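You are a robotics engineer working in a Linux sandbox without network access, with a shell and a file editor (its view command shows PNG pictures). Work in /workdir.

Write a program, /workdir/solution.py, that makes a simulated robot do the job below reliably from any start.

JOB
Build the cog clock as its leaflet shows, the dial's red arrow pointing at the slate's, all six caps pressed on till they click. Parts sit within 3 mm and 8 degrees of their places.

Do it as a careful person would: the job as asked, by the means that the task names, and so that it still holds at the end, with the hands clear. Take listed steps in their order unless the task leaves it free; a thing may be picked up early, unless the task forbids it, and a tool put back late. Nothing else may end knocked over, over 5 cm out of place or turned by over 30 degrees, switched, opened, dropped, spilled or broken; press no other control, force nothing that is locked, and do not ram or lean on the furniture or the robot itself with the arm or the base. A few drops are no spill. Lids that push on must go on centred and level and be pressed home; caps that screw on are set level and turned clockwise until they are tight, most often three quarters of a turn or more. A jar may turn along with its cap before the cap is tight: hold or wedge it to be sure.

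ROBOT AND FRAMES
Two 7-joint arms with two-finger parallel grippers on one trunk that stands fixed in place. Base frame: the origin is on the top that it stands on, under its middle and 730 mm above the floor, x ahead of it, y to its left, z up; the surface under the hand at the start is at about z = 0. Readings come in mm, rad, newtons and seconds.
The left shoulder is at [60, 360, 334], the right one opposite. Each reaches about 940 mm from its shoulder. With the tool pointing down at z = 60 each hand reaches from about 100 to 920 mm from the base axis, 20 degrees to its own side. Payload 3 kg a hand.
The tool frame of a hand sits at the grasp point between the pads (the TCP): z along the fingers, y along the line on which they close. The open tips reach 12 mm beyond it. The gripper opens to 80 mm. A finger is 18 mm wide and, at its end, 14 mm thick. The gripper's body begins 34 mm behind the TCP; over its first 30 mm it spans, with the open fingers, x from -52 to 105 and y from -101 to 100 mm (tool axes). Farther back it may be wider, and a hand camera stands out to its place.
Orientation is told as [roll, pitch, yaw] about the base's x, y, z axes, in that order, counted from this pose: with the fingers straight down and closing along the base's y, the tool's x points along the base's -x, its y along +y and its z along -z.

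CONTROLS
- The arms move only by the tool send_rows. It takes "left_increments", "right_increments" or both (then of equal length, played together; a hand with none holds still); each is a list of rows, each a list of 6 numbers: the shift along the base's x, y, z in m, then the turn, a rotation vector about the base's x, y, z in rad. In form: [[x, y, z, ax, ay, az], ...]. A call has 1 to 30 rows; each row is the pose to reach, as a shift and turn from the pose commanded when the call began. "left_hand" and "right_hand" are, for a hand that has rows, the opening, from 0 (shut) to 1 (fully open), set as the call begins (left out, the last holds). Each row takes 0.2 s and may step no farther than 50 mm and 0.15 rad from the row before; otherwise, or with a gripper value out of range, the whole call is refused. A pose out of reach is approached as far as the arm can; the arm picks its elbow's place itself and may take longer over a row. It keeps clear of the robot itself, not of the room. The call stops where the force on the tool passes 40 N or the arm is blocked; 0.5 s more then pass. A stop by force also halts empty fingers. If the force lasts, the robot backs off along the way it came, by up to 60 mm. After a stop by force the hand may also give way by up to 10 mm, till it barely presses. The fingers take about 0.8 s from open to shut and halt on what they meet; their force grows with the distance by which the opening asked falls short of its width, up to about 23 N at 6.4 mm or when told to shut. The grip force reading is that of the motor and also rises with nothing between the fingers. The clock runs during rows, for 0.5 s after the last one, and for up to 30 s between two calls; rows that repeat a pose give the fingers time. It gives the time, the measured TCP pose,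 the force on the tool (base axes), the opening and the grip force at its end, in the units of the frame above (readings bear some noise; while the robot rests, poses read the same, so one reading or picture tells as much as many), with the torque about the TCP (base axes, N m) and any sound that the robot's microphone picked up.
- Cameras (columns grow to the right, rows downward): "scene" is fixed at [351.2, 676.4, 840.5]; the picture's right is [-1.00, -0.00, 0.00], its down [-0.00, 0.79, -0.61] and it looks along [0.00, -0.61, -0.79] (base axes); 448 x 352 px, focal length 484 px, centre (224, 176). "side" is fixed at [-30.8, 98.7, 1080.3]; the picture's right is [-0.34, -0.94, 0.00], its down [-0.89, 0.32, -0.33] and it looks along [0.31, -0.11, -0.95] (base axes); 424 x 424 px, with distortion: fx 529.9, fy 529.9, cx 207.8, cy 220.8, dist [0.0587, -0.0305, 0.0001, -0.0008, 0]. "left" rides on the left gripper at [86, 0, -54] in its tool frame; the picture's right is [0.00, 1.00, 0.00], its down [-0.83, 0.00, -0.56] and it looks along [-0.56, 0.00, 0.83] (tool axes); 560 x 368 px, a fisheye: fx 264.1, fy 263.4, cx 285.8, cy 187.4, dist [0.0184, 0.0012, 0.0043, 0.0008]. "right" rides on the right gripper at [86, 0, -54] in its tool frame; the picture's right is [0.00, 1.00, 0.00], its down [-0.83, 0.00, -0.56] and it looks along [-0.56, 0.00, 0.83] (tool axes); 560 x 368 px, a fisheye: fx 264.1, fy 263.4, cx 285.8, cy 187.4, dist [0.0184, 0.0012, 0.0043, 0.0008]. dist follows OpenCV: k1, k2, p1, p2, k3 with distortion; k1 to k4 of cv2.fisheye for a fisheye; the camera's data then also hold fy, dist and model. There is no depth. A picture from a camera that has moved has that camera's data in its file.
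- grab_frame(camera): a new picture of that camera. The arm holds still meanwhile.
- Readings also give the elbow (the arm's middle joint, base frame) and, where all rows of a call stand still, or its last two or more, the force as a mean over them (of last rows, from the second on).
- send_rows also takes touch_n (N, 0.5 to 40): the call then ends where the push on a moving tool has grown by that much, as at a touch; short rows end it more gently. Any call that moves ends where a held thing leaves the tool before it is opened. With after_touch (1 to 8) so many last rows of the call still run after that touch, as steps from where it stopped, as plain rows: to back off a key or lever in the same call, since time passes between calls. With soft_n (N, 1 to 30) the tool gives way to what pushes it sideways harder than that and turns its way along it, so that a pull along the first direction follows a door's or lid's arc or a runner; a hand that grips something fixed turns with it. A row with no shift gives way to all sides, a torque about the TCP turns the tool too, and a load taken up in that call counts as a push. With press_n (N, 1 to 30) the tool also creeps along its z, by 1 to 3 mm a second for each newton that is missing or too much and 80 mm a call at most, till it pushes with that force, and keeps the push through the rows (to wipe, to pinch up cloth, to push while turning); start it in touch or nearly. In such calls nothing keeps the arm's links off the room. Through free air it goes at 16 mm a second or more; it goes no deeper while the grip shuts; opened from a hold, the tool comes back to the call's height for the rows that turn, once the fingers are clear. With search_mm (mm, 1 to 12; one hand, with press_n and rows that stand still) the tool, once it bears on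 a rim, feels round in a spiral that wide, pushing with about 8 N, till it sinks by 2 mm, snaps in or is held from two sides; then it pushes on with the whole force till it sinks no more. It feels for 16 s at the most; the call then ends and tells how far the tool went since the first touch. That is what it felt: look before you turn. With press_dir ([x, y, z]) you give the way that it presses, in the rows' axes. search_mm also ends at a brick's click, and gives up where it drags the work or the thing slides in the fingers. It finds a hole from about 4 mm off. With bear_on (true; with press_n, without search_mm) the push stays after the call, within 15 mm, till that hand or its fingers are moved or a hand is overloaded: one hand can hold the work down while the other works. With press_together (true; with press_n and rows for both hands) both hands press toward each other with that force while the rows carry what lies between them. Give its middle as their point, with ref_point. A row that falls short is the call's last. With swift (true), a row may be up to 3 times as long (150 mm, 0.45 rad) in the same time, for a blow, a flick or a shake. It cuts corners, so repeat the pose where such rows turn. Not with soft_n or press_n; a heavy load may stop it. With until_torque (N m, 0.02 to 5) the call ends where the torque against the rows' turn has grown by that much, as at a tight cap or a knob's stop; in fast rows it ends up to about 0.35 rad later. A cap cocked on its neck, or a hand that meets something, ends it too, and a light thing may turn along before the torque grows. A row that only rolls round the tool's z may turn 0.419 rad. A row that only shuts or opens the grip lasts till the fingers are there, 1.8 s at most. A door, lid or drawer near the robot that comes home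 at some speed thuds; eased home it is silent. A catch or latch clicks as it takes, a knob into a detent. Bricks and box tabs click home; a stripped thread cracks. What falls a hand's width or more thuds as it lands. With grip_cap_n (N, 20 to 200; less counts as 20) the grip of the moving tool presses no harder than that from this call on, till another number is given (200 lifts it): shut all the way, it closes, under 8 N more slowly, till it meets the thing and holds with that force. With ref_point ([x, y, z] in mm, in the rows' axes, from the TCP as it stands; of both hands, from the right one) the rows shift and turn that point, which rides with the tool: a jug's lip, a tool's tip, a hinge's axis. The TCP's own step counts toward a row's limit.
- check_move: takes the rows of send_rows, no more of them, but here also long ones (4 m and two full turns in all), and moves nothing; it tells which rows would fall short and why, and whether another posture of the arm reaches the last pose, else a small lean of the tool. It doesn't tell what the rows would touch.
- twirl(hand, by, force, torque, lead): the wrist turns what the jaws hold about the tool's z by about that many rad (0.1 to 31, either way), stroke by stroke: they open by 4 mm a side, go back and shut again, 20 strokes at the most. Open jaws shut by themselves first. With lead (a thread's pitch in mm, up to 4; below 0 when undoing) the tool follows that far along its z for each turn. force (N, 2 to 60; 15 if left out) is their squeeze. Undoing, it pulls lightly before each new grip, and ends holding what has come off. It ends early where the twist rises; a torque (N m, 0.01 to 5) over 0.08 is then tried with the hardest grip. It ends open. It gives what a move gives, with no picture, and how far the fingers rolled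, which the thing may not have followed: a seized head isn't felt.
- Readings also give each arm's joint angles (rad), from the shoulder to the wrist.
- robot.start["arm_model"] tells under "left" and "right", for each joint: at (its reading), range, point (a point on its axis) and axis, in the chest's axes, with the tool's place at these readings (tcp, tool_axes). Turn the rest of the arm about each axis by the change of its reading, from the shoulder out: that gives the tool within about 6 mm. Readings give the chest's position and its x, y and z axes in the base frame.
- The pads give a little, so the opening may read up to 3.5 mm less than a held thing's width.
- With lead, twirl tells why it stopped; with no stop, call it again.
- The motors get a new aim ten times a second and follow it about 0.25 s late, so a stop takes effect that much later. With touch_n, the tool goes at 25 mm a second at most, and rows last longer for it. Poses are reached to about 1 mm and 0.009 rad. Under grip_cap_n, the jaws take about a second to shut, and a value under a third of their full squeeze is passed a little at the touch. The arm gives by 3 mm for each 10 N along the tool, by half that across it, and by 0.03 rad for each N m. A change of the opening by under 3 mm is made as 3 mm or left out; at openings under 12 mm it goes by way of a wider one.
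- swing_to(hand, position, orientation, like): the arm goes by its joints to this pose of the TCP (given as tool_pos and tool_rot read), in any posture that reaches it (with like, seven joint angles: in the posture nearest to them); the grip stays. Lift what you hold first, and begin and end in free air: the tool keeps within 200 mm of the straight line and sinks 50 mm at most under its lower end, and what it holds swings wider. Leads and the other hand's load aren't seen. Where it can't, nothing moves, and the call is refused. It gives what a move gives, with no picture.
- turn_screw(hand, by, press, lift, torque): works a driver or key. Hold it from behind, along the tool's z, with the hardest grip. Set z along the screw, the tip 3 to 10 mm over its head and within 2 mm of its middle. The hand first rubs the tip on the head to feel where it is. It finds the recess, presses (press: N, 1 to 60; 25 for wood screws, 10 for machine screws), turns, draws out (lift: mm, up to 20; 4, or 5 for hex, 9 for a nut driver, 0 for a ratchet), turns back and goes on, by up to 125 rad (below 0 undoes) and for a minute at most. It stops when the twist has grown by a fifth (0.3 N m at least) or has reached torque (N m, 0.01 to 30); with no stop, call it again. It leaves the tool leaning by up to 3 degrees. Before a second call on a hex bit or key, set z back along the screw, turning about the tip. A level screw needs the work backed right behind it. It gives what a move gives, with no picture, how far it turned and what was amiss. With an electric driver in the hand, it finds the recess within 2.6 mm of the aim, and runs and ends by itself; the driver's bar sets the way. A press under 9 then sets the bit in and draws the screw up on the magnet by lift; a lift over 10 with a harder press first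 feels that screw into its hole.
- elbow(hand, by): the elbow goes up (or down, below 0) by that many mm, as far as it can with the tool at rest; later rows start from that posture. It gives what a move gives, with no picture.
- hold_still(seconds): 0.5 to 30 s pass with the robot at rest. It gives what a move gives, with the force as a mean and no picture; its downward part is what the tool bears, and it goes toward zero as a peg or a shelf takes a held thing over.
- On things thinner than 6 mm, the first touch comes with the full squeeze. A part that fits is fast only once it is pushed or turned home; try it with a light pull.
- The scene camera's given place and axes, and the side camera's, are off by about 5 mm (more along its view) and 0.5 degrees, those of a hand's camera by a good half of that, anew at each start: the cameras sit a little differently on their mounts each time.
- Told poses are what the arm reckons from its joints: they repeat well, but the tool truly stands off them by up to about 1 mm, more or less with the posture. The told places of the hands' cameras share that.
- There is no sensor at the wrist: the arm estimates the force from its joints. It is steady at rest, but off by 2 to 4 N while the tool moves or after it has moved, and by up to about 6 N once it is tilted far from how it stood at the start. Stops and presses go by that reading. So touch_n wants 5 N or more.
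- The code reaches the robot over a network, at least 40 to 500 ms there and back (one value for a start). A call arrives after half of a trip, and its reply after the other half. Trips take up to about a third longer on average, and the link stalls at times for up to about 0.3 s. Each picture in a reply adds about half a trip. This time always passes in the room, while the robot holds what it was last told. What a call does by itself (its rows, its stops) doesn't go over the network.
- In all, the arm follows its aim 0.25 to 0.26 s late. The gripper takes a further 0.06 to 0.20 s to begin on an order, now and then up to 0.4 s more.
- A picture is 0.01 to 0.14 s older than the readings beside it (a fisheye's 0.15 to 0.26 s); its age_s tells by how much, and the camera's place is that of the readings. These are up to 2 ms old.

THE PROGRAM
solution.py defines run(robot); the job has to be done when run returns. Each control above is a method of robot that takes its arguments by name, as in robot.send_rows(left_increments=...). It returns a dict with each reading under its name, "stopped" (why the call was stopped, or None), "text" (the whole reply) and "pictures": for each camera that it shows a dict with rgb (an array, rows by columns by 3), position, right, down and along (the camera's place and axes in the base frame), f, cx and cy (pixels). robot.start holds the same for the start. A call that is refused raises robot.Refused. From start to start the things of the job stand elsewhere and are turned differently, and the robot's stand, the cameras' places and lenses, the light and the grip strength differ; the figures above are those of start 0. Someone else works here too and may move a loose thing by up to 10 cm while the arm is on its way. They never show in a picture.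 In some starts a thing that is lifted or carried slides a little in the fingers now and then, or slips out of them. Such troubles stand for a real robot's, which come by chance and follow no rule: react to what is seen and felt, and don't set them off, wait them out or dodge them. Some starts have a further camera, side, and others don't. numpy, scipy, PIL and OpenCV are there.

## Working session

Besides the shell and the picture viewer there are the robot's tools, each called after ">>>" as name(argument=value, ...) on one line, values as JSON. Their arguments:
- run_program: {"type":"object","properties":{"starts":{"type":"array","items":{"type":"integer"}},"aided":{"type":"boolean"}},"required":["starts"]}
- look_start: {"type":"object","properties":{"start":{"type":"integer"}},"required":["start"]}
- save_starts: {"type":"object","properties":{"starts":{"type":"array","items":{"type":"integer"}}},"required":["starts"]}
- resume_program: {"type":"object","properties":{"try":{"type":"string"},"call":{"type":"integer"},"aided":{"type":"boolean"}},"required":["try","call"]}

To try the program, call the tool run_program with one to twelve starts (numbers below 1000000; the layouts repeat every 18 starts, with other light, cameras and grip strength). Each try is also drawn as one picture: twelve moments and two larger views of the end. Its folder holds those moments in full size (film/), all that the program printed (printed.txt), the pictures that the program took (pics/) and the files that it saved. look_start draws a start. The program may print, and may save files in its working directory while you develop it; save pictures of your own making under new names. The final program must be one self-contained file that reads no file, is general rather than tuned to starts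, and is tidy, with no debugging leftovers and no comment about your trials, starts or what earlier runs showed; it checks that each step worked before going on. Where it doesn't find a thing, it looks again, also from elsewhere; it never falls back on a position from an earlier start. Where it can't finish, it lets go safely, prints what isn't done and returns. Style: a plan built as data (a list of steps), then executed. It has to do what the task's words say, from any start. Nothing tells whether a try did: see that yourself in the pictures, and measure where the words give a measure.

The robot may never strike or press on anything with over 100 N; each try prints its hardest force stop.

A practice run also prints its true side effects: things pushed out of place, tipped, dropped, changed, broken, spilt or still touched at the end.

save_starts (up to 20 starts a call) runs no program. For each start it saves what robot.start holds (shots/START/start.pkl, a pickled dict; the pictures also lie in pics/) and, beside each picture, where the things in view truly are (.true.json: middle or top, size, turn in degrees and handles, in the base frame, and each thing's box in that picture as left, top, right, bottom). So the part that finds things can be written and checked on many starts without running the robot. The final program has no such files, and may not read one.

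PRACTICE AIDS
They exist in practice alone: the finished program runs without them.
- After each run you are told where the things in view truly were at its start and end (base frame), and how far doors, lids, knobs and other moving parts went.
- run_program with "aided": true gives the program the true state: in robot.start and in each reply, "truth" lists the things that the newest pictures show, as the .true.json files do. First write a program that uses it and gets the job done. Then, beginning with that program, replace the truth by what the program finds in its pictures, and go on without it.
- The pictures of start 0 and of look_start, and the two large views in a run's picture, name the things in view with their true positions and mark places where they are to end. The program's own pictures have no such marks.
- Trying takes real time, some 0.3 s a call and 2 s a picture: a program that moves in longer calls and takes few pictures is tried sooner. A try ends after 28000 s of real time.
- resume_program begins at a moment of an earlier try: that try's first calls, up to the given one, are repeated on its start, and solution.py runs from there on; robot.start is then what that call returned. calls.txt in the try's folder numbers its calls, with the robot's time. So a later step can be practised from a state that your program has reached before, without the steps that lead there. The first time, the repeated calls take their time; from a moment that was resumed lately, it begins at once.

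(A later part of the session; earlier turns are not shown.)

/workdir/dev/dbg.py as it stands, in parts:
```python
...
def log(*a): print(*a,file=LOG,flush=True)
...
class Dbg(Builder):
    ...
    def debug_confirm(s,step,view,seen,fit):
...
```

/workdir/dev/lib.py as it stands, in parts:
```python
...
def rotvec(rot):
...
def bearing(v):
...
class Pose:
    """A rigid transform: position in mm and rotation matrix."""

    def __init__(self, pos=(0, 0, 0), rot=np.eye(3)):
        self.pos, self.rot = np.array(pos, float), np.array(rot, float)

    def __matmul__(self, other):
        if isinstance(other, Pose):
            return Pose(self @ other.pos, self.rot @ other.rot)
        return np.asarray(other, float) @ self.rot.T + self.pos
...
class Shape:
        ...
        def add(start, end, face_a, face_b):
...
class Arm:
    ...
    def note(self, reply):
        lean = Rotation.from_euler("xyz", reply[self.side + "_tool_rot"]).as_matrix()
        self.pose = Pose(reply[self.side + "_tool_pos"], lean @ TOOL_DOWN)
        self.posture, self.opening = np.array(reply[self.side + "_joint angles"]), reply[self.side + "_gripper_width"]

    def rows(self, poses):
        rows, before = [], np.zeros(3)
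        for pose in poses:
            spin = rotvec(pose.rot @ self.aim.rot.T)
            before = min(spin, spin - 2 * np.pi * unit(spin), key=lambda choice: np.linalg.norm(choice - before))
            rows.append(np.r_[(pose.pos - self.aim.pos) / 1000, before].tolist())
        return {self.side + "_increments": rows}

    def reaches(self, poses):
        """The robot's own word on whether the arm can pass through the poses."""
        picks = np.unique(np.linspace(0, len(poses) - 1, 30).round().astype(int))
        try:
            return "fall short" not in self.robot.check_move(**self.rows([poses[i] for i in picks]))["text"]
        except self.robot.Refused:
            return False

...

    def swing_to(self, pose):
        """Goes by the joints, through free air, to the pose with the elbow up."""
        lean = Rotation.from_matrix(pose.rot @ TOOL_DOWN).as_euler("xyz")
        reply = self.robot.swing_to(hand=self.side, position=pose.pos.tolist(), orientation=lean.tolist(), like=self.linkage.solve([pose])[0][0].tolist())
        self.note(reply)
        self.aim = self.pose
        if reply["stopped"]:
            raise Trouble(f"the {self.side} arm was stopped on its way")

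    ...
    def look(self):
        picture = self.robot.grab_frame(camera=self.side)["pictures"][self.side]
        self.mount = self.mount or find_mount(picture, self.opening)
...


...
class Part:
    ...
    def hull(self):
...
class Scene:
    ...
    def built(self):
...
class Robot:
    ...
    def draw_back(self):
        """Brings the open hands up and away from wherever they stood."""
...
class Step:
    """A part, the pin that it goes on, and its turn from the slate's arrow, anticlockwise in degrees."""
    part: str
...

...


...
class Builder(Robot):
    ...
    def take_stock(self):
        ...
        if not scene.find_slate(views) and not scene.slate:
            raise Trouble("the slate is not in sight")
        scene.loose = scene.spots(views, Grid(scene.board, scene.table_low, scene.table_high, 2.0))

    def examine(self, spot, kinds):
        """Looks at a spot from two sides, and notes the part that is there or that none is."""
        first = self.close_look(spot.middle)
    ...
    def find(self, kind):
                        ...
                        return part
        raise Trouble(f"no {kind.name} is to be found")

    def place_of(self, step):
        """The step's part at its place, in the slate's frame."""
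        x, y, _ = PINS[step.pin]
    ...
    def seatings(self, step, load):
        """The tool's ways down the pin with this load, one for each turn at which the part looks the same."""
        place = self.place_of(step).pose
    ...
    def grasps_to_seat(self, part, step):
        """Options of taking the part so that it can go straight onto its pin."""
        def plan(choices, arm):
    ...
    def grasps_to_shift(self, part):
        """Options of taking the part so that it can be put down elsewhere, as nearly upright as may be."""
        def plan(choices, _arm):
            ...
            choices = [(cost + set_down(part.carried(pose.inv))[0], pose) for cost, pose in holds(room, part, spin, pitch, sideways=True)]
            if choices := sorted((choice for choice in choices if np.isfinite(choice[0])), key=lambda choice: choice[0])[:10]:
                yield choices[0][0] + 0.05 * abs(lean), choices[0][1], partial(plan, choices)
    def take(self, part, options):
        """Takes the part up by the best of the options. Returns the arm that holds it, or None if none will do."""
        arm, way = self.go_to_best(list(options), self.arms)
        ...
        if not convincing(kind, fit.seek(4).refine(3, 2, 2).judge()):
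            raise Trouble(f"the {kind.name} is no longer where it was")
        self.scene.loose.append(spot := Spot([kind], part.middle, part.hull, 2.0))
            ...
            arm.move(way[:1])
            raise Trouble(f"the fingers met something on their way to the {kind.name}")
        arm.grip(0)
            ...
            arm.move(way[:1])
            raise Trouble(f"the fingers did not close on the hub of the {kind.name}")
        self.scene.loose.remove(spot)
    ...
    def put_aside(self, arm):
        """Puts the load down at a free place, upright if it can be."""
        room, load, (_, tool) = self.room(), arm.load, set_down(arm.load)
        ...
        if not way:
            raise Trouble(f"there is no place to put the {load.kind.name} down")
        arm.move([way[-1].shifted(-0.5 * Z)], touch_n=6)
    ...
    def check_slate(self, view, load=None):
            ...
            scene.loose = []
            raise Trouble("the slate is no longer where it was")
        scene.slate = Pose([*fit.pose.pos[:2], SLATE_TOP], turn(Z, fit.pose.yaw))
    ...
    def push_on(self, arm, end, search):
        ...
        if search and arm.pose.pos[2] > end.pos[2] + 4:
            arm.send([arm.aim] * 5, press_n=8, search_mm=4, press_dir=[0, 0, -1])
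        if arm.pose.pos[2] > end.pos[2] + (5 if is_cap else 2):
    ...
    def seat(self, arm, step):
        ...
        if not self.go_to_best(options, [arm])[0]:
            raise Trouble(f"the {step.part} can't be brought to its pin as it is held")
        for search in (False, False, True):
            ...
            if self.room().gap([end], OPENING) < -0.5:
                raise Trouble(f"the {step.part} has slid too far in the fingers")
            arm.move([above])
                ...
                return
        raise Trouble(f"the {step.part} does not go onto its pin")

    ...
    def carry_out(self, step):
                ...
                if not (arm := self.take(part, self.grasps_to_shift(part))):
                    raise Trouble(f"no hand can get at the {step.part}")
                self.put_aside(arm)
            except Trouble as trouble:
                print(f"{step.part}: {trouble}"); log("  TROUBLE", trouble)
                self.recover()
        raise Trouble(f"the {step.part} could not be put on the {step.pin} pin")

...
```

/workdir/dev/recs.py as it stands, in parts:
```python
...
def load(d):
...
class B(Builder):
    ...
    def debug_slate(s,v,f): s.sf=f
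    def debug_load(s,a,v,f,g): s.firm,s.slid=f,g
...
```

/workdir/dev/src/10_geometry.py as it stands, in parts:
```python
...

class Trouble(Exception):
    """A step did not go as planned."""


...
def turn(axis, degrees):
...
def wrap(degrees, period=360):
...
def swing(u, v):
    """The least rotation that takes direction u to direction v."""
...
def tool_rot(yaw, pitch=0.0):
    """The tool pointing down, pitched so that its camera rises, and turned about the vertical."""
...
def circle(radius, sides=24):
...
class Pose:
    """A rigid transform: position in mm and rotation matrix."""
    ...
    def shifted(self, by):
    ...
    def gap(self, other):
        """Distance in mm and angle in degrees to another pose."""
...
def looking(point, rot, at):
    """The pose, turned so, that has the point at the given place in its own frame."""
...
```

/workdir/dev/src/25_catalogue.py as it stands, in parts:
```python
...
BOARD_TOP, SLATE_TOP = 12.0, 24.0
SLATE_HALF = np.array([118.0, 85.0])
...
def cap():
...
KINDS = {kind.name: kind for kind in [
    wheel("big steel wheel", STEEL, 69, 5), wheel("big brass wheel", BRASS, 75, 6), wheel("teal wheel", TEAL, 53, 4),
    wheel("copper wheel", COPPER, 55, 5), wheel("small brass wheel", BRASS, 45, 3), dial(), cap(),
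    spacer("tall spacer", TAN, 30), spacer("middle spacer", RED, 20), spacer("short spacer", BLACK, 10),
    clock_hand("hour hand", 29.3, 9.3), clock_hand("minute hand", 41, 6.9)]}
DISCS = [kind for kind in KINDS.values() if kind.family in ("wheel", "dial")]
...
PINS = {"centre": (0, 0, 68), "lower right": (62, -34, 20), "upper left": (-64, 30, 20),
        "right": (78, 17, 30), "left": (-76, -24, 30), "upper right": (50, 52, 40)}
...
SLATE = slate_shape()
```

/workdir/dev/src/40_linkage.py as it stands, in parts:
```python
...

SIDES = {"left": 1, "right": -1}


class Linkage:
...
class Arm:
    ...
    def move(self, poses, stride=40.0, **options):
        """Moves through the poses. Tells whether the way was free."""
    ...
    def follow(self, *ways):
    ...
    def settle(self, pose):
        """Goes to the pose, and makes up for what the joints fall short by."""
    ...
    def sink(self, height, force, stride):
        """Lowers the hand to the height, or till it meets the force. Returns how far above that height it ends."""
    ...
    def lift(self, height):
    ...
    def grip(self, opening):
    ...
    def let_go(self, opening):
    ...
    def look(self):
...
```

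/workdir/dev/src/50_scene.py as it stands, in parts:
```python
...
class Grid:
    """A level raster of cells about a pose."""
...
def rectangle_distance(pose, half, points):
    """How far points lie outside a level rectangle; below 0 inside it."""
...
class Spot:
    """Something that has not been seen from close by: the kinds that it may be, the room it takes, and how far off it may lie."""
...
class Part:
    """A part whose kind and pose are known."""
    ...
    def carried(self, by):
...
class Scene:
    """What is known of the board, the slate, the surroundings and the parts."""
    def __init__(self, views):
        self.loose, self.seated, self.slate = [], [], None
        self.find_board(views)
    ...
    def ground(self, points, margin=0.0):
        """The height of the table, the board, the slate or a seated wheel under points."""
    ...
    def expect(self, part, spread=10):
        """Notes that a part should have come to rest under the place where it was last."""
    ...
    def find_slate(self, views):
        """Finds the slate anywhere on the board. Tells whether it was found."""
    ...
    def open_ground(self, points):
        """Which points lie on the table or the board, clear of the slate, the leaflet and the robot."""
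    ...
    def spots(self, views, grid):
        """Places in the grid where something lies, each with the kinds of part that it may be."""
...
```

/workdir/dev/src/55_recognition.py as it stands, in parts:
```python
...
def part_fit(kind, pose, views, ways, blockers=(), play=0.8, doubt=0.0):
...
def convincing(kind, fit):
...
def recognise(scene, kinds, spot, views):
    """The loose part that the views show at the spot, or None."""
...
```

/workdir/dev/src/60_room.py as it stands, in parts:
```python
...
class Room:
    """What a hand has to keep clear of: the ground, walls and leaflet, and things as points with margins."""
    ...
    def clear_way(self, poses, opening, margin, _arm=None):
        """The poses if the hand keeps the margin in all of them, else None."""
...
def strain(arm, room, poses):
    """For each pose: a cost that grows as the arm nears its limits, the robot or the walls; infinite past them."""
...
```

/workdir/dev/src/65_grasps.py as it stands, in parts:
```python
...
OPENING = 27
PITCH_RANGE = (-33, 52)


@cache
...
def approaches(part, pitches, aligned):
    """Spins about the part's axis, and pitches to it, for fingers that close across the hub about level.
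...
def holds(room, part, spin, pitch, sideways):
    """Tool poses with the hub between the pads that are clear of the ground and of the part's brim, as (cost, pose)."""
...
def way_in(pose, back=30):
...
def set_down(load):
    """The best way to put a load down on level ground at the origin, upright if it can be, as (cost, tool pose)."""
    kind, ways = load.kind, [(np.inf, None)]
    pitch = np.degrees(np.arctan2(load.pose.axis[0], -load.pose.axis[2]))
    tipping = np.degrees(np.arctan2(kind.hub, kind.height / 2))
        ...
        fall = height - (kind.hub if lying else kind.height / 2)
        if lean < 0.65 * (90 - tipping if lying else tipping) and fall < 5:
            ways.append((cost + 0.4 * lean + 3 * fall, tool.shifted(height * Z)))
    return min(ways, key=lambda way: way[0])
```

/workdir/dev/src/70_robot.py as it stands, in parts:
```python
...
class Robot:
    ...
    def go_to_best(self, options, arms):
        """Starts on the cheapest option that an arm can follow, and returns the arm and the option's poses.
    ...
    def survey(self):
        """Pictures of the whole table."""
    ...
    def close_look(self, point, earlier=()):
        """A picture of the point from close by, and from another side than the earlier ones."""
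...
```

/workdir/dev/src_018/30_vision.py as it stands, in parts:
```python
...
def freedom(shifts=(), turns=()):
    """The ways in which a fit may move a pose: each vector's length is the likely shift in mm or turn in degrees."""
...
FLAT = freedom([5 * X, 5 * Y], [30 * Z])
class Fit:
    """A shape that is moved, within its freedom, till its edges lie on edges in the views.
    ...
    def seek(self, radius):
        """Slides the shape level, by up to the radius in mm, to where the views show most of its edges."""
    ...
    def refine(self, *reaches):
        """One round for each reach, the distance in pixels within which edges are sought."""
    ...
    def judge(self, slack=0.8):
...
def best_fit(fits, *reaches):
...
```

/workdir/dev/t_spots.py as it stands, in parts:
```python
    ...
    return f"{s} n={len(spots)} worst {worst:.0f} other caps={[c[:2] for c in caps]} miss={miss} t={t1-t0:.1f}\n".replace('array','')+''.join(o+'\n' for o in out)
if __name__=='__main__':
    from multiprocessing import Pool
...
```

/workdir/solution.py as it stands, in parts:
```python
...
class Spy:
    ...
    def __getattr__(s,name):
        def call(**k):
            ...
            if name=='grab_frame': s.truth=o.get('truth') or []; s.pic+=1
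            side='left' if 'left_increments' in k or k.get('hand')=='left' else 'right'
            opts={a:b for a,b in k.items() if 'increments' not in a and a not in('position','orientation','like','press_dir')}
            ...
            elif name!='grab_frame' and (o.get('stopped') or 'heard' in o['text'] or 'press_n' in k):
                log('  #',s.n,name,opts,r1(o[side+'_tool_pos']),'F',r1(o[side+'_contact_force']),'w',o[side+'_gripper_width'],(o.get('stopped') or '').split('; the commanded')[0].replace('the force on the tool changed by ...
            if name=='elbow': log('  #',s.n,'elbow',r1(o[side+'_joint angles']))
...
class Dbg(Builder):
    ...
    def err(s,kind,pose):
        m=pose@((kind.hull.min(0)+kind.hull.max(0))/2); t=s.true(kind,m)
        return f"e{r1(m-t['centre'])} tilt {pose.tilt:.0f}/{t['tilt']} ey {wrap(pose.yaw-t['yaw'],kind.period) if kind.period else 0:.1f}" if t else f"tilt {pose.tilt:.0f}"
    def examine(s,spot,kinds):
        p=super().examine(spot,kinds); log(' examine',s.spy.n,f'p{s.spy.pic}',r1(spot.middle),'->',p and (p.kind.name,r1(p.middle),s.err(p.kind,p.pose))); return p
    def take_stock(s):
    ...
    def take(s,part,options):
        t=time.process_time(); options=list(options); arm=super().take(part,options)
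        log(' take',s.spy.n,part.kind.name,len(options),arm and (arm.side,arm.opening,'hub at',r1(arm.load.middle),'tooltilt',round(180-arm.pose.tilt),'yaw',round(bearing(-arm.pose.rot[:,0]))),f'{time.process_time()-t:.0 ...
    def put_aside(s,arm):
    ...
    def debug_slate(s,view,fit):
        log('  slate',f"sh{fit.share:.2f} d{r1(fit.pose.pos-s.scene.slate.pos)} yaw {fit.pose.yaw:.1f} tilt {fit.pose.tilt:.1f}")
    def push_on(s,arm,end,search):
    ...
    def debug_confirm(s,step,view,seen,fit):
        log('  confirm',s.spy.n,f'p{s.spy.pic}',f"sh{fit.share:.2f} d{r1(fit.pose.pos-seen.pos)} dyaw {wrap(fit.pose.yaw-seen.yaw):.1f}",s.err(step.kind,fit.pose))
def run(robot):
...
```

```bash
cd /workdir && git status >/dev/null 2>&1; rm dev/src/80_builder.py && cat > dev/src/75_handler.py <<'E'
# ---------------------------------------------------------------- finding, taking and putting down


class Handler(Robot):
    """Finds loose parts, takes them up and puts them down elsewhere."""

    def take_stock(self):
        views = self.survey()
        self.scene = scene = self.scene or Scene(views)
        if not scene.find_slate(views) and not scene.slate:
            self.scene = None
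            raise Trouble("the slate is not in sight")
        on_slate = [thing for thing in scene.loose if rectangle_distance(scene.slate, SLATE_HALF, thing.middle) < 0]
        scene.loose = on_slate + scene.spots(views, Grid(scene.board, scene.table_low, scene.table_high, 2.0))

    def examine(self, spot, kinds):
        """Looks at a spot from two sides, and notes the part that is there or that none is."""
        first = self.close_look(spot.middle)
        views = [first, self.close_look(spot.middle, [first])]
        part = recognise(self.scene, kinds, spot, views)
        self.scene.loose.remove(spot)
        if part:
            apart = [np.linalg.norm((part.hull - thing.middle)[:, :2], axis=1).min() > 4 for thing in self.scene.loose]
            self.scene.loose = [*compress(self.scene.loose, apart), part]
        return part

    def find(self, kind):
        """A part of this kind: among what is known, after a new survey, at every other spot, or on the slate."""
        for round_ in range(4):
            if not self.scene or round_ in (1, 2):
                self.take_stock()
            for x, y in product((-78, 0, 78), (-42, 42)) if round_ == 3 else ():
                self.scene.expect(Part(kind, self.scene.slate @ Pose([x, y, 0])), spread=42)
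            near = self.busy.aim.pos if self.busy else self.scene.slate.pos
            for thing in sorted(self.scene.loose, key=lambda t: (isinstance(t, Spot), np.linalg.norm(t.middle - near) - 1000 * t.weight)):
                if thing in self.scene.loose and (kind in thing.kinds or round_ == 2):
                    part = thing if isinstance(thing, Part) else self.examine(thing, list(dict.fromkeys([kind, *thing.kinds])))
                    if part and part.kind is kind:
                        return part
        raise Stuck(f"no {kind.name} is to be found")

    def grasps_to_shift(self, part):
        """Options of taking the part so that it can be put down elsewhere, as nearly upright as may be."""
        def plan(choices, _arm):
            return next(filter(None, (room.clear_way(way_in(pose), OPENING, 1) for _, pose in choices)), None)

        room = Room(self.scene, part)
        for spin, pitch, lean in approaches(part, (-34, -30, -22, -12, 0, 15, 30, 40, 46, 50, 53, 56), aligned=False):
            choices = [(cost + set_down(part.carried(pose.inv))[0], pose) for cost, pose in holds(room, part, spin, pitch, sideways=True)]
            if choices := sorted((choice for choice in choices if np.isfinite(choice[0])), key=lambda choice: choice[0])[:10]:
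                yield choices[0][0] + 0.05 * abs(lean), choices[0][1], partial(plan, choices)

    def take(self, part, options):
        """Takes the part up by the best of the options. Returns the arm that holds it, or None if none will do."""
        arm, way = self.go_to_best(list(options), self.arms)
        if not arm:
            return None
        kind, scene = part.kind, self.scene
        arm.grip(OPENING)
        fit = part_fit(kind, part.pose, [arm.look()], freedom([3 * X, 3 * Y], [2 * Z]), scene.blockers(), play=0).seek(4).refine(3, 2, 2).judge()
        self.debug_take(arm, part, fit)
        scene.loose.remove(part)
        scene.loose.append(spot := Spot([kind], part.middle, part.hull, 2.0))
        if not convincing(kind, fit):
            raise Trouble(f"the {kind.name} is no longer where it was")
        part = Part(kind, fit.pose)
        way = [pose.shifted((part.middle - spot.middle) * (X + Y)) for pose in way]
        arm.move(way[:1])
        if not any(arm.move(way[-1:], stride=4, touch_n=8) or arm.pose.near(way[-1], 1.5, 3) for _ in range(2)):
            arm.move(way[:1])
            raise Trouble(f"the fingers met something on their way to the {kind.name}")
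        arm.grip(0)
        if abs(arm.opening - 2 * kind.hub + 1) > 2:
            arm.grip(OPENING)
            arm.move(way[:1])
            raise Trouble(f"the fingers did not close on the hub of the {kind.name}")
        scene.loose.remove(spot)
        held = part.carried(arm.pose.inv)
        arm.load = Part(kind, held.pose.turned(swing(held.pose.axis, held.pose.axis * (X + Z)), held.middle).shifted(-held.middle * Y))
        tops = [top[2] for top in scene.slate @ list(PINS.values()) if np.linalg.norm((top - part.middle)[:2]) < kind.reach]
        arm.lift(arm.aim.pos[2] + max([25, *(top + 10 - part.pose.pos[2] for top in tops)]))
        return arm

    def free_places(self, kind, near):
        """Points on level ground with room around them for a part and for the fingers, as (cost, point)."""
        scene = self.scene
        points = Grid(scene.board, scene.table_low, scene.table_high, 20.0).points.reshape(-1, 3)
        points[:, 2] = scene.ground(points)
        around = points[:, None] + np.c_[circle(kind.reach + 30, 12), np.zeros(12)]
        points = points[np.all(scene.open_ground(around) & (scene.ground(around) == around[..., 2]), axis=1)]
        things = self.room().points
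        space = np.array([np.linalg.norm((things - point)[:, :2], axis=1).min() for point in points]) - kind.reach
        costs = 0.02 * np.linalg.norm(points - near, axis=1) + 0.5 * np.maximum(60 - space, 0) + 0.2 * np.maximum(np.abs(points[:, 0] - 390) - 110, 0)
        return [(costs[i], points[i]) for i in np.argsort(costs)[:40] if space[i] > 15]

    def put_aside(self, arm):
        """Puts the load down at a free place, upright if it can be."""
        room, load, (_, tool) = self.room(), arm.load, set_down(arm.load)
        options = []
        for (cost, point), yaw in product(self.free_places(load.kind, arm.aim.pos), range(0, 360, 30)):
            end = Pose(point, turn(Z, yaw)) @ tool
            options.append((cost, end, partial(room.clear_way, [end.shifted(25 * Z), end], OPENING, 1)))
        _, way = self.go_to_best(options, [arm])
        if not way:
            raise Trouble(f"there is no place to put the {load.kind.name} down")
        arm.sink(way[-1].pos[2] - 0.5, 7, 2.5)
        self.scene.expect(load.carried(arm.pose), spread=12)
        arm.let_go(OPENING + 8)
        arm.move([way_in(arm.aim.shifted(10 * Z), 35)[0]], stride=12)


E
cat > dev/src/80_builder.py <<'E'
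# ---------------------------------------------------------------- building

HOVER = 8.0

# From one picture a pin's distance is less sure than its direction, so further tries go nearer and farther by so many mm.
NUDGES = (0, -1, 1, 0, -2, 2, -3, 3)


@dataclass(frozen=True)
class Step:
    """A part, the pin that it goes on, and its turn from the slate's arrow, anticlockwise in degrees."""
    part: str
    pin: str
    yaw: float = 0.0

    @property
    def kind(self):
        return KINDS[self.part]


class Builder(Handler):
    """Puts parts on their pins."""

    def place_of(self, step):
        """The step's part at its place, in the slate's frame."""
        x, y, _ = PINS[step.pin]
        below = sum(part.kind.height for part in self.scene.seated if np.hypot(*(part.pose.pos[:2] - (x, y))) < 1)
        return Part(step.kind, Pose([x, y, below], turn(Z, step.yaw)))

    def depth_of(self, step):
        """How far the step's part goes down its pin."""
        return PINS[step.pin][2] - self.place_of(step).pose.pos[2]

    def seatings(self, step, load):
        """The tool's ways down the pin with this load, one for each turn at which the part looks the same."""
        place = self.scene.slate @ self.place_of(step).pose
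        ends = [place @ Pose(rot=turn(Z, yaw)) @ load.pose.inv for yaw in np.arange(0, 360, step.kind.period or 15)]
        return [[end.shifted(Z * (self.depth_of(step) + HOVER)), end] for end in ends]

    def can_seat(self, arm, room, step, load):
        ways = self.seatings(step, load)
        costs = strain(arm, room, [way[-1] for way in ways])
        return any(cost < 25 and room.clear_way(way, OPENING, 1.5) for cost, way in zip(costs, ways))

    def grasps_to_seat(self, part, step):
        """Options of taking the part so that it can go straight onto its pin."""
        def plan(choices, arm):
            ways = (room.clear_way(way_in(pose), OPENING, 1) for _, pose in choices)
            return next((way for way in ways if way and self.can_seat(arm, room, step, part.carried(way[-1].inv))), None)

        room = Room(self.scene, part)
        if part.pose.tilt < (30 if part.kind in DISCS else 6):
            for spin, pitch, _ in approaches(part, (0, 12, -12, 25), aligned=True):
                if choices := sorted(holds(room, part, spin, pitch, sideways=False), key=lambda choice: choice[0]):
                    yield choices[0][0] + 0.6 * abs(pitch), choices[0][1], partial(plan, choices)

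    def check_load(self, arm, view):
        """Sees how the load sits in the fingers: as it was gripped, or slid."""
        kind, tool = arm.load.kind, view.tool
        pose, (x, y, z) = tool @ arm.load.pose, tool.rot.T
        spin = [6 * pose.axis] if kind.period else []
        firm = part_fit(kind, pose, [view], freedom([2 * x, 0.5 * y, 0.4 * z], [0.5 * y, *spin]), play=0).refine(5, 4, 3, 2, 2).judge()
        guesses = [pose.turned(turn(y, degrees), tool.pos + 8 * z).shifted(-sunk * Z) for degrees in (-14, 0, 14) for sunk in (0, 3)]
        ways = freedom([3 * x, 0.5 * y, 3 * z], [10 * y, *spin])
        slid = best_fit([part_fit(kind, guess, [view], ways, play=0, doubt=0.06) for guess in guesses], 6, 5, 4, 3, 2, 2)
        fit = slid if slid.net > firm.net + 12 else firm
        self.debug_load(arm, view, firm, slid, fit)
        if fit.share > 0.2:
            arm.load = Part(kind, tool.inv @ fit.pose)

    def check_slate(self, view, part):
        """The slate's pose as this view has it, with the part in front. Its place on the board is brought up to date."""
        scene = self.scene
        blockers = [(solid, other.pose) for other in [*scene.built, part] for solid in other.kind.shape.solids]
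        rough = best_fit([Fit(SLATE, scene.slate.turned(turn(Z, yaw)), [view], FLAT, blockers).seek(8) for yaw in (-2, 0, 2)], 6, 4, 3)
        fit = Fit(SLATE, rough.pose, [view], freedom([3 * X, 3 * Y, Z], [0.4 * X, 0.4 * Y, Z]), blockers).refine(4, 3, 2, 2).judge()
        self.debug_slate(view, fit)
        if fit.share < 0.3:
            self.take_stock_again = True
            raise Trouble("the slate is no longer where it was")
        scene.slate = Pose([*fit.pose.pos[:2], SLATE_TOP], turn(Z, fit.pose.yaw))
        return fit.pose

    def take_aim(self, arm, step):
        """Lines the load up over its pin by eye. Returns the tool's pose at the foot of the pin."""
        for _ in range(3):
            view = arm.look()
            self.check_load(arm, view)
            sight = self.check_slate(view, arm.load.carried(view.tool)) @ PINS[step.pin] - view.pose.pos
            top = self.scene.slate @ PINS[step.pin]
            error = view.pose.pos + sight * (top - view.pose.pos)[2] / sight[2] - top
            above, end = (pose.shifted(error) for pose in min(self.seatings(step, arm.load), key=lambda way: arm.aim.gap(way[0])[1]))
            if self.room().gap([end], OPENING) < -0.5:
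                raise Trouble(f"the {step.part} has slid too far in the fingers")
            if arm.aim.near(above, 5, 4):
                break
            arm.follow([above])
        return end

    def seat(self, arm, step):
        """Threads the load onto its pin, lowers it and lets go. Returns how far above its place it was let go."""
        room = self.room()
        options = [(cost, way[-1], partial(room.clear_way, way, OPENING, margin))
                   for margin, cost in ((1.5, 0), (0, 30)) for way in self.seatings(step, arm.load)]
        if not self.go_to_best(options, [arm])[0]:
            raise Trouble(f"the {step.part} can't be brought to its pin as it is held")
        for nudge in NUDGES:
            end = self.take_aim(arm, step)
            brink = end.pos[2] + self.depth_of(step)
            arm.settle(Pose([*(end.pos + nudge * end.rot[:, 0])[:2], brink + 3], end.rot))
            self.debug_brink(arm, end, nudge)
            entered = any(arm.sink(brink - 4.5, 10, 0.6) < 1.2 for _ in range(2))
            self.debug_entry(arm, end, brink, entered)
            if entered:
                break
            arm.load = arm.load.carried(Pose(max(0, arm.pose.pos[2] - brink) * -Z @ arm.pose.rot))
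            arm.lift(max(brink, arm.pose.pos[2]) + HOVER)
        else:
            raise Trouble(f"the {step.part} does not go onto its pin")
        for _ in range(2):
            if arm.pose.pos[2] > end.pos[2] + 5:
                arm.sink(end.pos[2] + 3, 12, 3)
        short = arm.sink(end.pos[2] - 1, 15 if step.kind.family == "cap" else 8, 0.6) - 1
        arm.let_go(OPENING)
        arm.lift(brink + HOVER + 10)
        return short

    def press_home(self, cap):
        """Presses on a cap with the shut fingers, harder each time, till it clicks."""
        room, options = Room(self.scene, cap), []
        for yaw, pitch in product(range(0, 360, 15), (0, 10)):
            pose = looking(cap.pose @ (cap.kind.height * Z), tool_rot(yaw, pitch), (0, 0, 12))
            options.append((pitch, pose, partial(room.clear_way, [pose.shifted(25 * Z), pose.shifted(4 * Z)], OPENING, 1)))
        arm, way = self.go_to_best(options, [self.busy])
        if arm:
            arm.grip(0)
            arm.follow(way)
            for force in (20, 28, 35):
                if CLICK not in arm.sounds:
                    arm.sink(way[-1].pos[2] - 18, force, 0.8)
            arm.lift(way[0].pos[2])
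            arm.grip(OPENING)

    def inspect(self, part, view, raised):
        """How well the view shows the part on its pin, and by how many mm too high and degrees turned it sits."""
        scene, kind = self.scene, part.kind
        place = scene.slate.inv @ part.pose
        seen = self.check_slate(view, part) @ place
        ways = freedom([0.4 * X, 0.4 * Y, 3 * Z], [8 * Z] if kind.period else [])
        guesses = [seen.shifted(height * Z) for height in np.arange(0, max(raised, 0) + 2, 4)]
        fit = best_fit([part_fit(kind, guess, [view], ways, scene.blockers(), play=0) for guess in guesses], 6, 4, 3, 2, 2)
        self.debug_confirm(kind, view, seen, fit)
        return fit.share, (fit.pose.pos - seen.pos)[2], wrap(fit.pose.yaw - seen.yaw)

    def confirm(self, arm, step, raised):
        """Sees that the part sits at its place, and that a cap has clicked."""
        scene, place, is_cap = self.scene, self.place_of(step), step.kind.family == "cap"
        scene.loose.append(part := place.carried(scene.slate))
        if not (is_cap and CLICK in arm.sounds):
            view = arm.look()
            share, high, turned = self.inspect(part, view, raised)
            if share < 0.3:
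                share, high, turned = max((share, high, turned), self.inspect(part, self.close_look(part.middle, [view]), raised))
            if share < 0.2:
                scene.loose.remove(part)
                scene.expect(part, spread=35)
                raise Trouble(f"the {step.part} is not on its pin")
            part.pose = (scene.slate @ place.pose).turned(turn(Z, turned)).shifted(max(high, 0) * Z)
            if not is_cap and (high > 2 or abs(turned) > 4):
                raise Trouble(f"the {step.part} does not sit right")
        for _ in range(2):
            if is_cap and not self.clicked():
                self.press_home(part)
        if is_cap and not self.clicked():
            raise Stuck(f"the cap on the {step.pin} pin does not click")
        scene.loose.remove(part)
        scene.seated.append(place)

    def clicked(self):
        return any(CLICK in arm.sounds for arm in self.arms)

    def clear_hand(self):
        """Lifts the busy hand, and puts down what it holds."""
        if arm := self.busy:
            arm.lift(arm.aim.pos[2] + 20)
            if arm.load:
                self.put_aside(arm)

    def attempt(self, step):
        """Seats the step's part, or first puts it where it can be taken for that. Tells whether it is seated."""
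        part = self.find(step.kind)
        if arm := self.take(part, self.grasps_to_seat(part, step)):
            for other in self.arms:
                other.sounds = ""
            self.confirm(arm, step, self.seat(arm, step))
            return True
        if not (arm := self.take(part, self.grasps_to_shift(part))):
            raise Trouble(f"no hand can get at the {step.part}")
        self.put_aside(arm)
        return False

    def carry_out(self, step):
        troubled = False
        for _ in range(10):
            try:
                if troubled:
                    self.clear_hand()
                troubled = False
                if self.attempt(step):
                    return
            except Trouble as trouble:
                print(f"{step.part}: {trouble}"); log("  TROUBLE", trouble)
                troubled = True
                if isinstance(trouble, Slip):
                    self.scene.expect(trouble.part, spread=40)
        raise Stuck(f"the {step.part} could not be put on the {step.pin} pin")


E
python - <<'E'
def sub(p,a,b):
    s=open(p).read(); assert s.count(a)==1,(p,a,s.count(a)); open(p,'w').write(s.replace(a,b))
sub('dev/src/10_geometry.py','''class Trouble(Exception):
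    """A step did not go as planned."""
''','''class Stuck(Exception):
    """The job can't be finished."""


class Trouble(Exception):
    """A step did not go as planned, and may be tried again."""
''')
sub('dev/src/40_linkage.py','SIDES = {"left": 1, "right": -1}\n','SIDES = {"left": 1, "right": -1}\nCLICK = "snap"\n')
sub('dev/src/80_builder.py','            self.take_stock_again = True\n','            scene.stale = True\n')
sub('dev/src/75_handler.py','if not self.scene or round_ in (1, 2):','if not self.scene or self.scene.stale or round_ in (1, 2):')
sub('dev/src/75_handler.py','''        on_slate = [thing''','''        scene.stale = False
        on_slate = [thing''')
sub('dev/src/50_scene.py','self.loose, self.seated, self.slate = [], [], None','self.loose, self.seated, self.slate, self.stale = [], [], None, False')
sub('dev/src/65_grasps.py','''    kind, ways = load.kind, [(np.inf, None)]
''','''    kind, ways = load.kind, []
''')
sub('dev/src/65_grasps.py','''        if lean < 0.65 * (90 - tipping if lying else tipping) and fall < 5:
            ways.append((cost + 0.4 * lean + 3 * fall, tool.shifted(height * Z)))
''','''        steady = lean < 0.65 * (90 - tipping if lying else tipping) and fall < 5
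        ways.append((cost + 0.4 * lean + 3 * fall + UNSTEADY * (not steady), tool.shifted(height * Z)))
''')
sub('dev/src/65_grasps.py','PITCH_RANGE = (-33, 52)\n','PITCH_RANGE = (-33, 52)\nUNSTEADY = 1000\n')
sub('dev/src/75_handler.py','if np.isfinite(choice[0]))','if choice[0] < UNSTEADY)')
E
grep -rh "heard" runs/018_*/log.txt | sed 's/.*\[.heard/heard/' | sort | uniq -c
```

```text
     12 heard: snap']
```

```bash
cd /workdir && cat > dev/src/90_plan.py <<'E'
# ---------------------------------------------------------------- the leaflet's steps

PLAN = [
    Step("big steel wheel", "lower right"),
    Step("big brass wheel", "upper left"),
    Step("tall spacer", "centre"),
    Step("middle spacer", "upper right"),
    Step("short spacer", "left"),
    Step("short spacer", "right"),
    Step("teal wheel", "right"),
    Step("copper wheel", "left"),
    Step("small brass wheel", "upper right"),
    Step("cap", "lower right"),
    Step("cap", "upper left"),
    Step("cap", "left"),
    Step("cap", "right"),
    Step("cap", "upper right"),
    Step("dial", "centre"),
    Step("hour hand", "centre", 57.5),
    Step("minute hand", "centre", -60),
    Step("cap", "centre"),
]


def run(robot):
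    builder, undone = Builder(robot), list(PLAN)
    try:
        builder.draw_back()
        while undone:
            builder.carry_out(undone[0])
            del undone[0]
    except (Stuck, Trouble) as reason:
        print(f"Stopping: {reason}.")
    builder.retire()
    for step in undone:
        print(f"Not done: the {step.part} on the {step.pin} pin.")
    if not undone:
        print("The clock is built.")
E
python - <<'E'
def sub(p,a,b):
    s=open(p).read(); assert s.count(a)==1,(p,a,s.count(a)); open(p,'w').write(s.replace(a,b))
sub('dev/src/80_builder.py','''        raise Stuck(f"the {step.part} could not be put on the {step.pin} pin")
''','''        raise Stuck(f"the {step.part} could not be put on the {step.pin} pin")

    def lay_down(self):
        """Lowers a load that found no free place till it rests on what is below, and lets go of it."""
        if (arm := self.busy) and arm.load:
            height = arm.aim.pos[2]
            arm.sink(0, 7, 2.5)
            arm.let_go(OPENING)
            arm.lift(height)

    def retire(self):
        """Leaves the hands empty and clear of the work."""
        for action in (self.clear_hand, self.lay_down, self.park):
            try:
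                action()
            except Trouble as trouble:
                print(f"While leaving: {trouble}.")
''')
E
cat > dev/build.py <<'E'
import glob,sys,re
def build(extra=None,out='/workdir/solution.py',strip=False):
    src='\n\n\n'.join(open(f).read().strip() for f in sorted(glob.glob('/workdir/dev/src/*.py')))
    if strip:
        src=re.sub(r'; log\(.*','',''.join(l for l in src.splitlines(True) if 'self.debug_' not in l))
    for e in extra or (): src+='\n\n\n'+open(e).read()
    open(out,'w').write(src.rstrip()+'\n')
if __name__=='__main__':
    build(out='/workdir/dev/lib.py')
    if sys.argv[1:]==['final']: build(strip=True)
    elif sys.argv[1:]: build(sys.argv[1:])
E
cat > dev/dbg.py <<'E'
import time,pickle
LOG=open('log.txt','w')
def log(*a): print(*a,file=LOG,flush=True)
REC=[]
P=lambda p:(p.pos,p.rot)
def r1(v): return np.round(v,1).tolist()
class Spy:
    def __init__(s,robot): s.r=robot; s.start=robot.start; s.Refused=robot.Refused; s.truth=[]; s.n=0; s.pic=0; s.seen={}; s.touched=set(); s.t=0
    def watch(s):
        for t in s.truth:
            k=t['name']
            if 'cap' in k or 'short' in k or any(n in k for n in s.touched): continue
            if k in s.seen and np.linalg.norm(np.subtract(t['centre'],s.seen[k]))>6: log('  MOVED',s.n,k,s.seen[k],t['centre'])
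            s.seen[k]=t['centre']
    def __getattr__(s,name):
        def call(**k):
            try: o=getattr(s.r,name)(**k)
            except s.Refused as e: s.n+=1; log('  #',s.n,name,'REFUSED',str(e)[:200]); raise
            s.n+=1; s.t=o.get('time',s.t)
            if name=='grab_frame': s.truth=o.get('truth') or []; s.pic+=1; s.watch()
            side='left' if 'left_increments' in k or k.get('hand')=='left' else 'right'
            opts={a:b for a,b in k.items() if 'increments' not in a and a not in('position','orientation','like','press_dir')}
            if name=='check_move':
                if 'fall short' in o['text']: log('  #',s.n,'check',o['text'][:130].replace('\n',' '))
            elif name!='grab_frame' and (o.get('stopped') or 'heard' in o['text']):
                log('  #',s.n,name,opts,r1(o[side+'_tool_pos']),'F',r1(o[side+'_contact_force']),'w',o[side+'_gripper_width'],(o.get('stopped') or '').split('; the commanded')[0].replace('the force on the tool changed by as much as was asked','touch').split(': ',1)[-1][:150],[l for l in o['text'].split('\n') if 'heard' in l] or '')
            if name=='swing_to' and np.abs(np.subtract(o[side+'_joint angles'],k['like'])).max()>0.35: log('  #',s.n,'swing off',r1(o[side+'_joint angles']),r1(k['like']))
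            return o
        return call
Plain=Builder
class Builder(Plain):
    def __init__(s,robot): s.spy=Spy(robot); super().__init__(s.spy)
    def carry_out(s,step):
        log('STEP',s.spy.n,step.part,step.pin,f't {s.spy.t:.0f} cpu {time.process_time():.0f}'); s.step=step
        try: super().carry_out(step)
        except Stuck as e: log('FAILED',e); raise
    def retire(s):
        super().retire(); log('END',s.spy.n,f'p{s.spy.pic} t {s.spy.t:.0f} cpu {time.process_time():.0f}')
    def true(s,kind,mid):
        T=[t for t in s.spy.truth if kind.name in t['name']]
        t=min(T,key=lambda t:np.linalg.norm(mid-t['centre']),default=None)
        return t if t and np.linalg.norm(mid-t['centre'])<25 else None
    def err(s,kind,pose):
        m=pose@((kind.hull.min(0)+kind.hull.max(0))/2); t=s.true(kind,m)
        return f"e{r1(m-t['centre'])} tilt {pose.tilt:.0f}/{t['tilt']} ey {wrap(pose.yaw-t['yaw'],kind.period) if kind.period else 0:.1f}" if t else f"tilt {pose.tilt:.0f}"
    def examine(s,spot,kinds):
        t=time.process_time(); p=super().examine(spot,kinds)
        log(' examine',s.spy.n,f'p{s.spy.pic}',r1(spot.middle),spot.spread,'->',p and (p.kind.name,r1(p.middle),s.err(p.kind,p.pose)),f'{time.process_time()-t:.0f}s')
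        s.rec('examine',s.busy,kinds=[k.name for k in kinds],middle=spot.middle,spread=spot.spread,found=p and (p.kind.name,P(p.pose))); return p
    def take_stock(s):
        super().take_stock(); log(' stock',s.spy.n,len(s.scene.loose),'slate',r1(s.scene.slate.pos),round(s.scene.slate.yaw,1))
    def take(s,part,options):
        t=time.process_time(); options=list(options); s.spy.touched.add(part.kind.name); s.tk=''
        arm=super().take(part,options)
        log(' take',s.spy.n,part.kind.name,len(options),arm and (arm.side,arm.opening,'hub',r1(arm.load.middle),'tilt',round(180-arm.pose.tilt),'yaw',round(bearing(-arm.pose.rot[:,0])),'j',r1(arm.posture[1:4])),s.tk,f'{time.process_time()-t:.0f}s'); return arm
    def debug_take(s,arm,part,fit):
        s.tk=f'p{s.spy.pic} sh{fit.share:.2f} d{r1((fit.pose.pos-part.pose.pos)@arm.pose.rot)[:2]}'; s.rec('take',arm,part=(part.kind.name,P(part.pose)))
        if not convincing(part.kind,fit): log('  pre-grasp',s.tk)
    def put_aside(s,arm):
        load=arm.load; super().put_aside(arm); log(' aside',s.spy.n,r1(s.scene.loose[-1].middle),'tilt',round(load.carried(arm.pose).pose.tilt))
    def debug_load(s,arm,view,firm,slid,fit):
        s.rec('load',arm); k=arm.load.kind; was=view.tool@arm.load.pose
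        d=lambda f:f"sh{f.share:.2f} net{f.net:.0f} d{r1((f.pose@k.core-was@k.core)@view.tool.rot)} r{r1(np.degrees(rotvec(f.pose.rot@was.rot.T))@view.tool.rot)[1:]}"
        log('  load',s.spy.n,f'p{s.spy.pic}','firm',d(firm),s.err(k,fit.pose),'| SLID '+d(slid) if fit is slid else f'| {slid.net-firm.net:.0f}')
    def debug_slate(s,view,fit):
        log('  slate',f"sh{fit.share:.2f} d{r1(fit.pose.pos-s.scene.slate.pos)} yaw {fit.pose.yaw:.1f} tilt {fit.pose.tilt:.1f}")
    def debug_brink(s,arm,end,nudge): s.br=(nudge,r1(((arm.pose.pos-end.pos)*(X+Y))@end.rot)[:2])
    def debug_entry(s,arm,end,brink,ok):
        log('  entry',s.spy.n,ok,'nudge,brink',*s.br,'at',r1(((arm.pose.pos-end.pos)*(X+Y))@end.rot)[:2],'depth',r1(brink-arm.pose.pos[2]),arm.side); s.rec('push',arm,ok=ok,end=P(end),at=P(arm.pose))
    def seat(s,arm,step):
        r=super().seat(arm,step); log('  seated',s.spy.n,r1(r),arm.sounds); return r
    def rec(s,what,arm,**k):
        REC.append(dict(what=what,pic=s.spy.pic,side=arm.side,opening=arm.opening,mount=arm.mount.pos,tint=arm.board_tint,slate=P(s.scene.slate),board=(P(s.scene.board),s.scene.board_half),cams={a.side:(a.mount and a.mount.pos,a.board_tint) for a in s.arms},seated=[(p.kind.name,P(p.pose)) for p in s.scene.seated],load=arm.load and (arm.load.kind.name,P(arm.load.pose)),step=(s.step.part,s.step.pin,s.step.yaw),truth=s.spy.truth,**k)); pickle.dump(REC,open('rec.pkl','wb'))
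    def debug_confirm(s,kind,view,seen,fit):
        s.rec('confirm',s.busy)
        log('  confirm',s.spy.n,f'p{s.spy.pic}',f"sh{fit.share:.2f} d{r1(fit.pose.pos-seen.pos)} dyaw {wrap(fit.pose.yaw-seen.yaw):.1f}",s.err(kind,fit.pose))
E
python dev/build.py dev/dbg.py && python -m pyflakes solution.py 2>/dev/null | head; python -c "import ast;ast.parse(open('solution.py').read())"
```

```text
(no output)
```

>>> run_program(starts=[3,1], aided=true)

```text
start 3: the program ran to its end; ended at 1636 s after 1080 calls; force stops 0; side effects: none; picture: runs/019_start3/film.png
truly, at the start (base frame, mm): slate plaque middle [365.0, 0.0, 52.0], turned -90.0 degrees; big brass wheel middle [515.0, 280.0, 18.0], turned 162.0 degrees; copper wheel middle [362.0, 295.0, 18.0], turned -66.0 degrees; short spacer middle [218.0, 334.0, 17.0], turned 16.0 degrees; big steel wheel middle [511.0, -363.0, 18.0], turned -135.0 degrees; teal wheel middle [385.0, -180.0, 18.0], turned 108.0 degrees; short spacer middle [131.0, 146.0, 5.0], turned 149.0 degrees; small brass wheel middle [389.0, 175.0, 18.0], turned 67.0 degrees; middle spacer middle [305.0, 397.0, 10.0], turned 113.0 degrees; tall spacer middle [177.0, 349.0, 15.0], turned -161.0 degrees; clock dial middle [327.0, -335.0, 18.0], turned -95.0 degrees; hour hand middle [230.0, -52.0, 17.0], turned 40.0 degrees; minute hand middle [110.0, -151.0, 5.0], turned -53.0 degrees; pearl cap middle [237.0, 165.0, 18.0], turned -90.0 degrees; pearl cap middle [209.0, -200.0, 18.0], turned 5.0 degrees; pearl cap middle [253.0, 202.0, 18.0], turned 15.0 degrees
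truly, at the end (base frame, mm): slate plaque middle [367.0, -1.0, 52.0], turned -90.0 degrees; big brass wheel middle [398.0, 63.0, 30.0], turned 150.0 degrees; copper wheel middle [344.0, 75.0, 40.0], turned -18.0 degrees; short spacer middle [385.0, -79.0, 29.0], turned -16.0 degrees; big steel wheel middle [334.0, -63.0, 30.0], turned -90.0 degrees; teal wheel middle [385.0, -79.0, 40.0], turned 90.0 degrees; short spacer middle [343.0, 75.0, 29.0], turned -154.0 degrees; small brass wheel middle [420.0, -51.0, 50.0], turned 30.0 degrees; middle spacer middle [420.0, -51.0, 34.0], turned 142.0 degrees; tall spacer middle [367.0, -1.0, 39.0], turned -176.0 degrees; clock dial middle [368.0, -1.0, 60.0], turned -92.0 degrees; hour hand middle [374.0, 8.0, 71.0], turned -32.0 degrees; minute hand middle [376.0, -16.0, 79.0], turned -151.0 degrees; pearl cap middle [397.0, 63.0, 42.0], turned -87.0 degrees; pearl cap middle [334.0, -63.0, 42.0], turned 7.0 degrees; pearl cap middle [343.0, 75.0, 52.0], turned 14.0 degrees
small brass wheel: the small brass wheel does not sit right
cap: the cap has slid too far in the fingers
The clock is built.

start 1: the program ran to its end; ended at 1716 s after 1538 calls; force stops 0; side effects: none; picture: runs/019_start1/film.png
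truly, at the start (base frame, mm): slate plaque middle [365.0, 0.0, 52.0], turned -90.0 degrees; big brass wheel middle [472.0, 306.0, 18.0], turned 164.0 degrees; copper wheel middle [460.0, 200.0, 18.0], turned -90.0 degrees; short spacer middle [135.0, 211.0, 5.0], turned -165.0 degrees; big steel wheel middle [489.0, -315.0, 18.0], turned -92.0 degrees; teal wheel middle [476.0, -168.0, 18.0], turned 128.0 degrees; short spacer middle [218.0, 118.0, 17.0], turned 50.0 degrees; small brass wheel middle [330.0, 203.0, 18.0], turned -180.0 degrees; middle spacer middle [227.0, 327.0, 22.0], turned -142.0 degrees; tall spacer middle [154.0, 118.0, 15.0], turned 146.0 degrees; clock dial middle [335.0, -292.0, 18.0], turned -90.0 degrees; hour hand middle [147.0, -41.0, 5.0], turned -101.0 degrees; minute hand middle [140.0, 61.0, 5.0], turned -33.0 degrees; pearl cap middle [237.0, 165.0, 18.0], turned -90.0 degrees; pearl cap middle [143.0, -162.0, 6.0], turned 113.0 degrees; pearl cap middle [65.0, 158.0, 6.0], turned 98.0 degrees
truly, at the end (base frame, mm): slate plaque middle [364.0, 0.0, 52.0], turned -90.0 degrees; big brass wheel middle [393.0, 64.0, 30.0], turned 150.0 degrees; copper wheel middle [340.0, 76.0, 40.0], turned -88.0 degrees; short spacer middle [380.0, -78.0, 29.0], turned -81.0 degrees; big steel wheel middle [330.0, -62.0, 30.0], turned -90.0 degrees; teal wheel middle [381.0, -78.0, 40.0], turned 90.0 degrees; short spacer middle [340.0, 76.0, 29.0], turned 120.0 degrees; small brass wheel middle [415.0, -50.0, 50.0], turned -88.0 degrees; middle spacer middle [416.0, -50.0, 34.0], turned -137.0 degrees; tall spacer middle [364.0, 0.0, 39.0], turned 141.0 degrees; clock dial middle [335.0, -292.0, 18.0], turned -90.0 degrees; hour hand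 middle [147.0, -41.0, 5.0], turned -101.0 degrees; minute hand middle [140.0, 61.0, 5.0], turned -33.0 degrees; pearl cap middle [330.0, -62.0, 42.0], turned -102.0 degrees; pearl cap middle [66.0, -196.0, 6.0], turned 116.0 degrees; pearl cap middle [381.0, -78.0, 52.0], turned 102.0 degrees
short spacer: the short spacer can't be brought to its pin as it is held
cap: no hand can get at the cap
cap: no hand can get at the cap
cap: no hand can get at the cap
cap: no hand can get at the cap
cap: no hand can get at the cap
cap: no hand can get at the cap
cap: no hand can get at the cap
cap: no hand can get at the cap
cap: no hand can get at the cap
cap: no hand can get at the cap
Stopping: the cap could not be put on the upper right pin.
Not done: the cap on the upper right pin.
Not done: the dial on the centre pin.
Not done: the hour hand on the centre pin.
Not done: the minute hand on the centre pin.
Not done: the cap on the centre pin.
```

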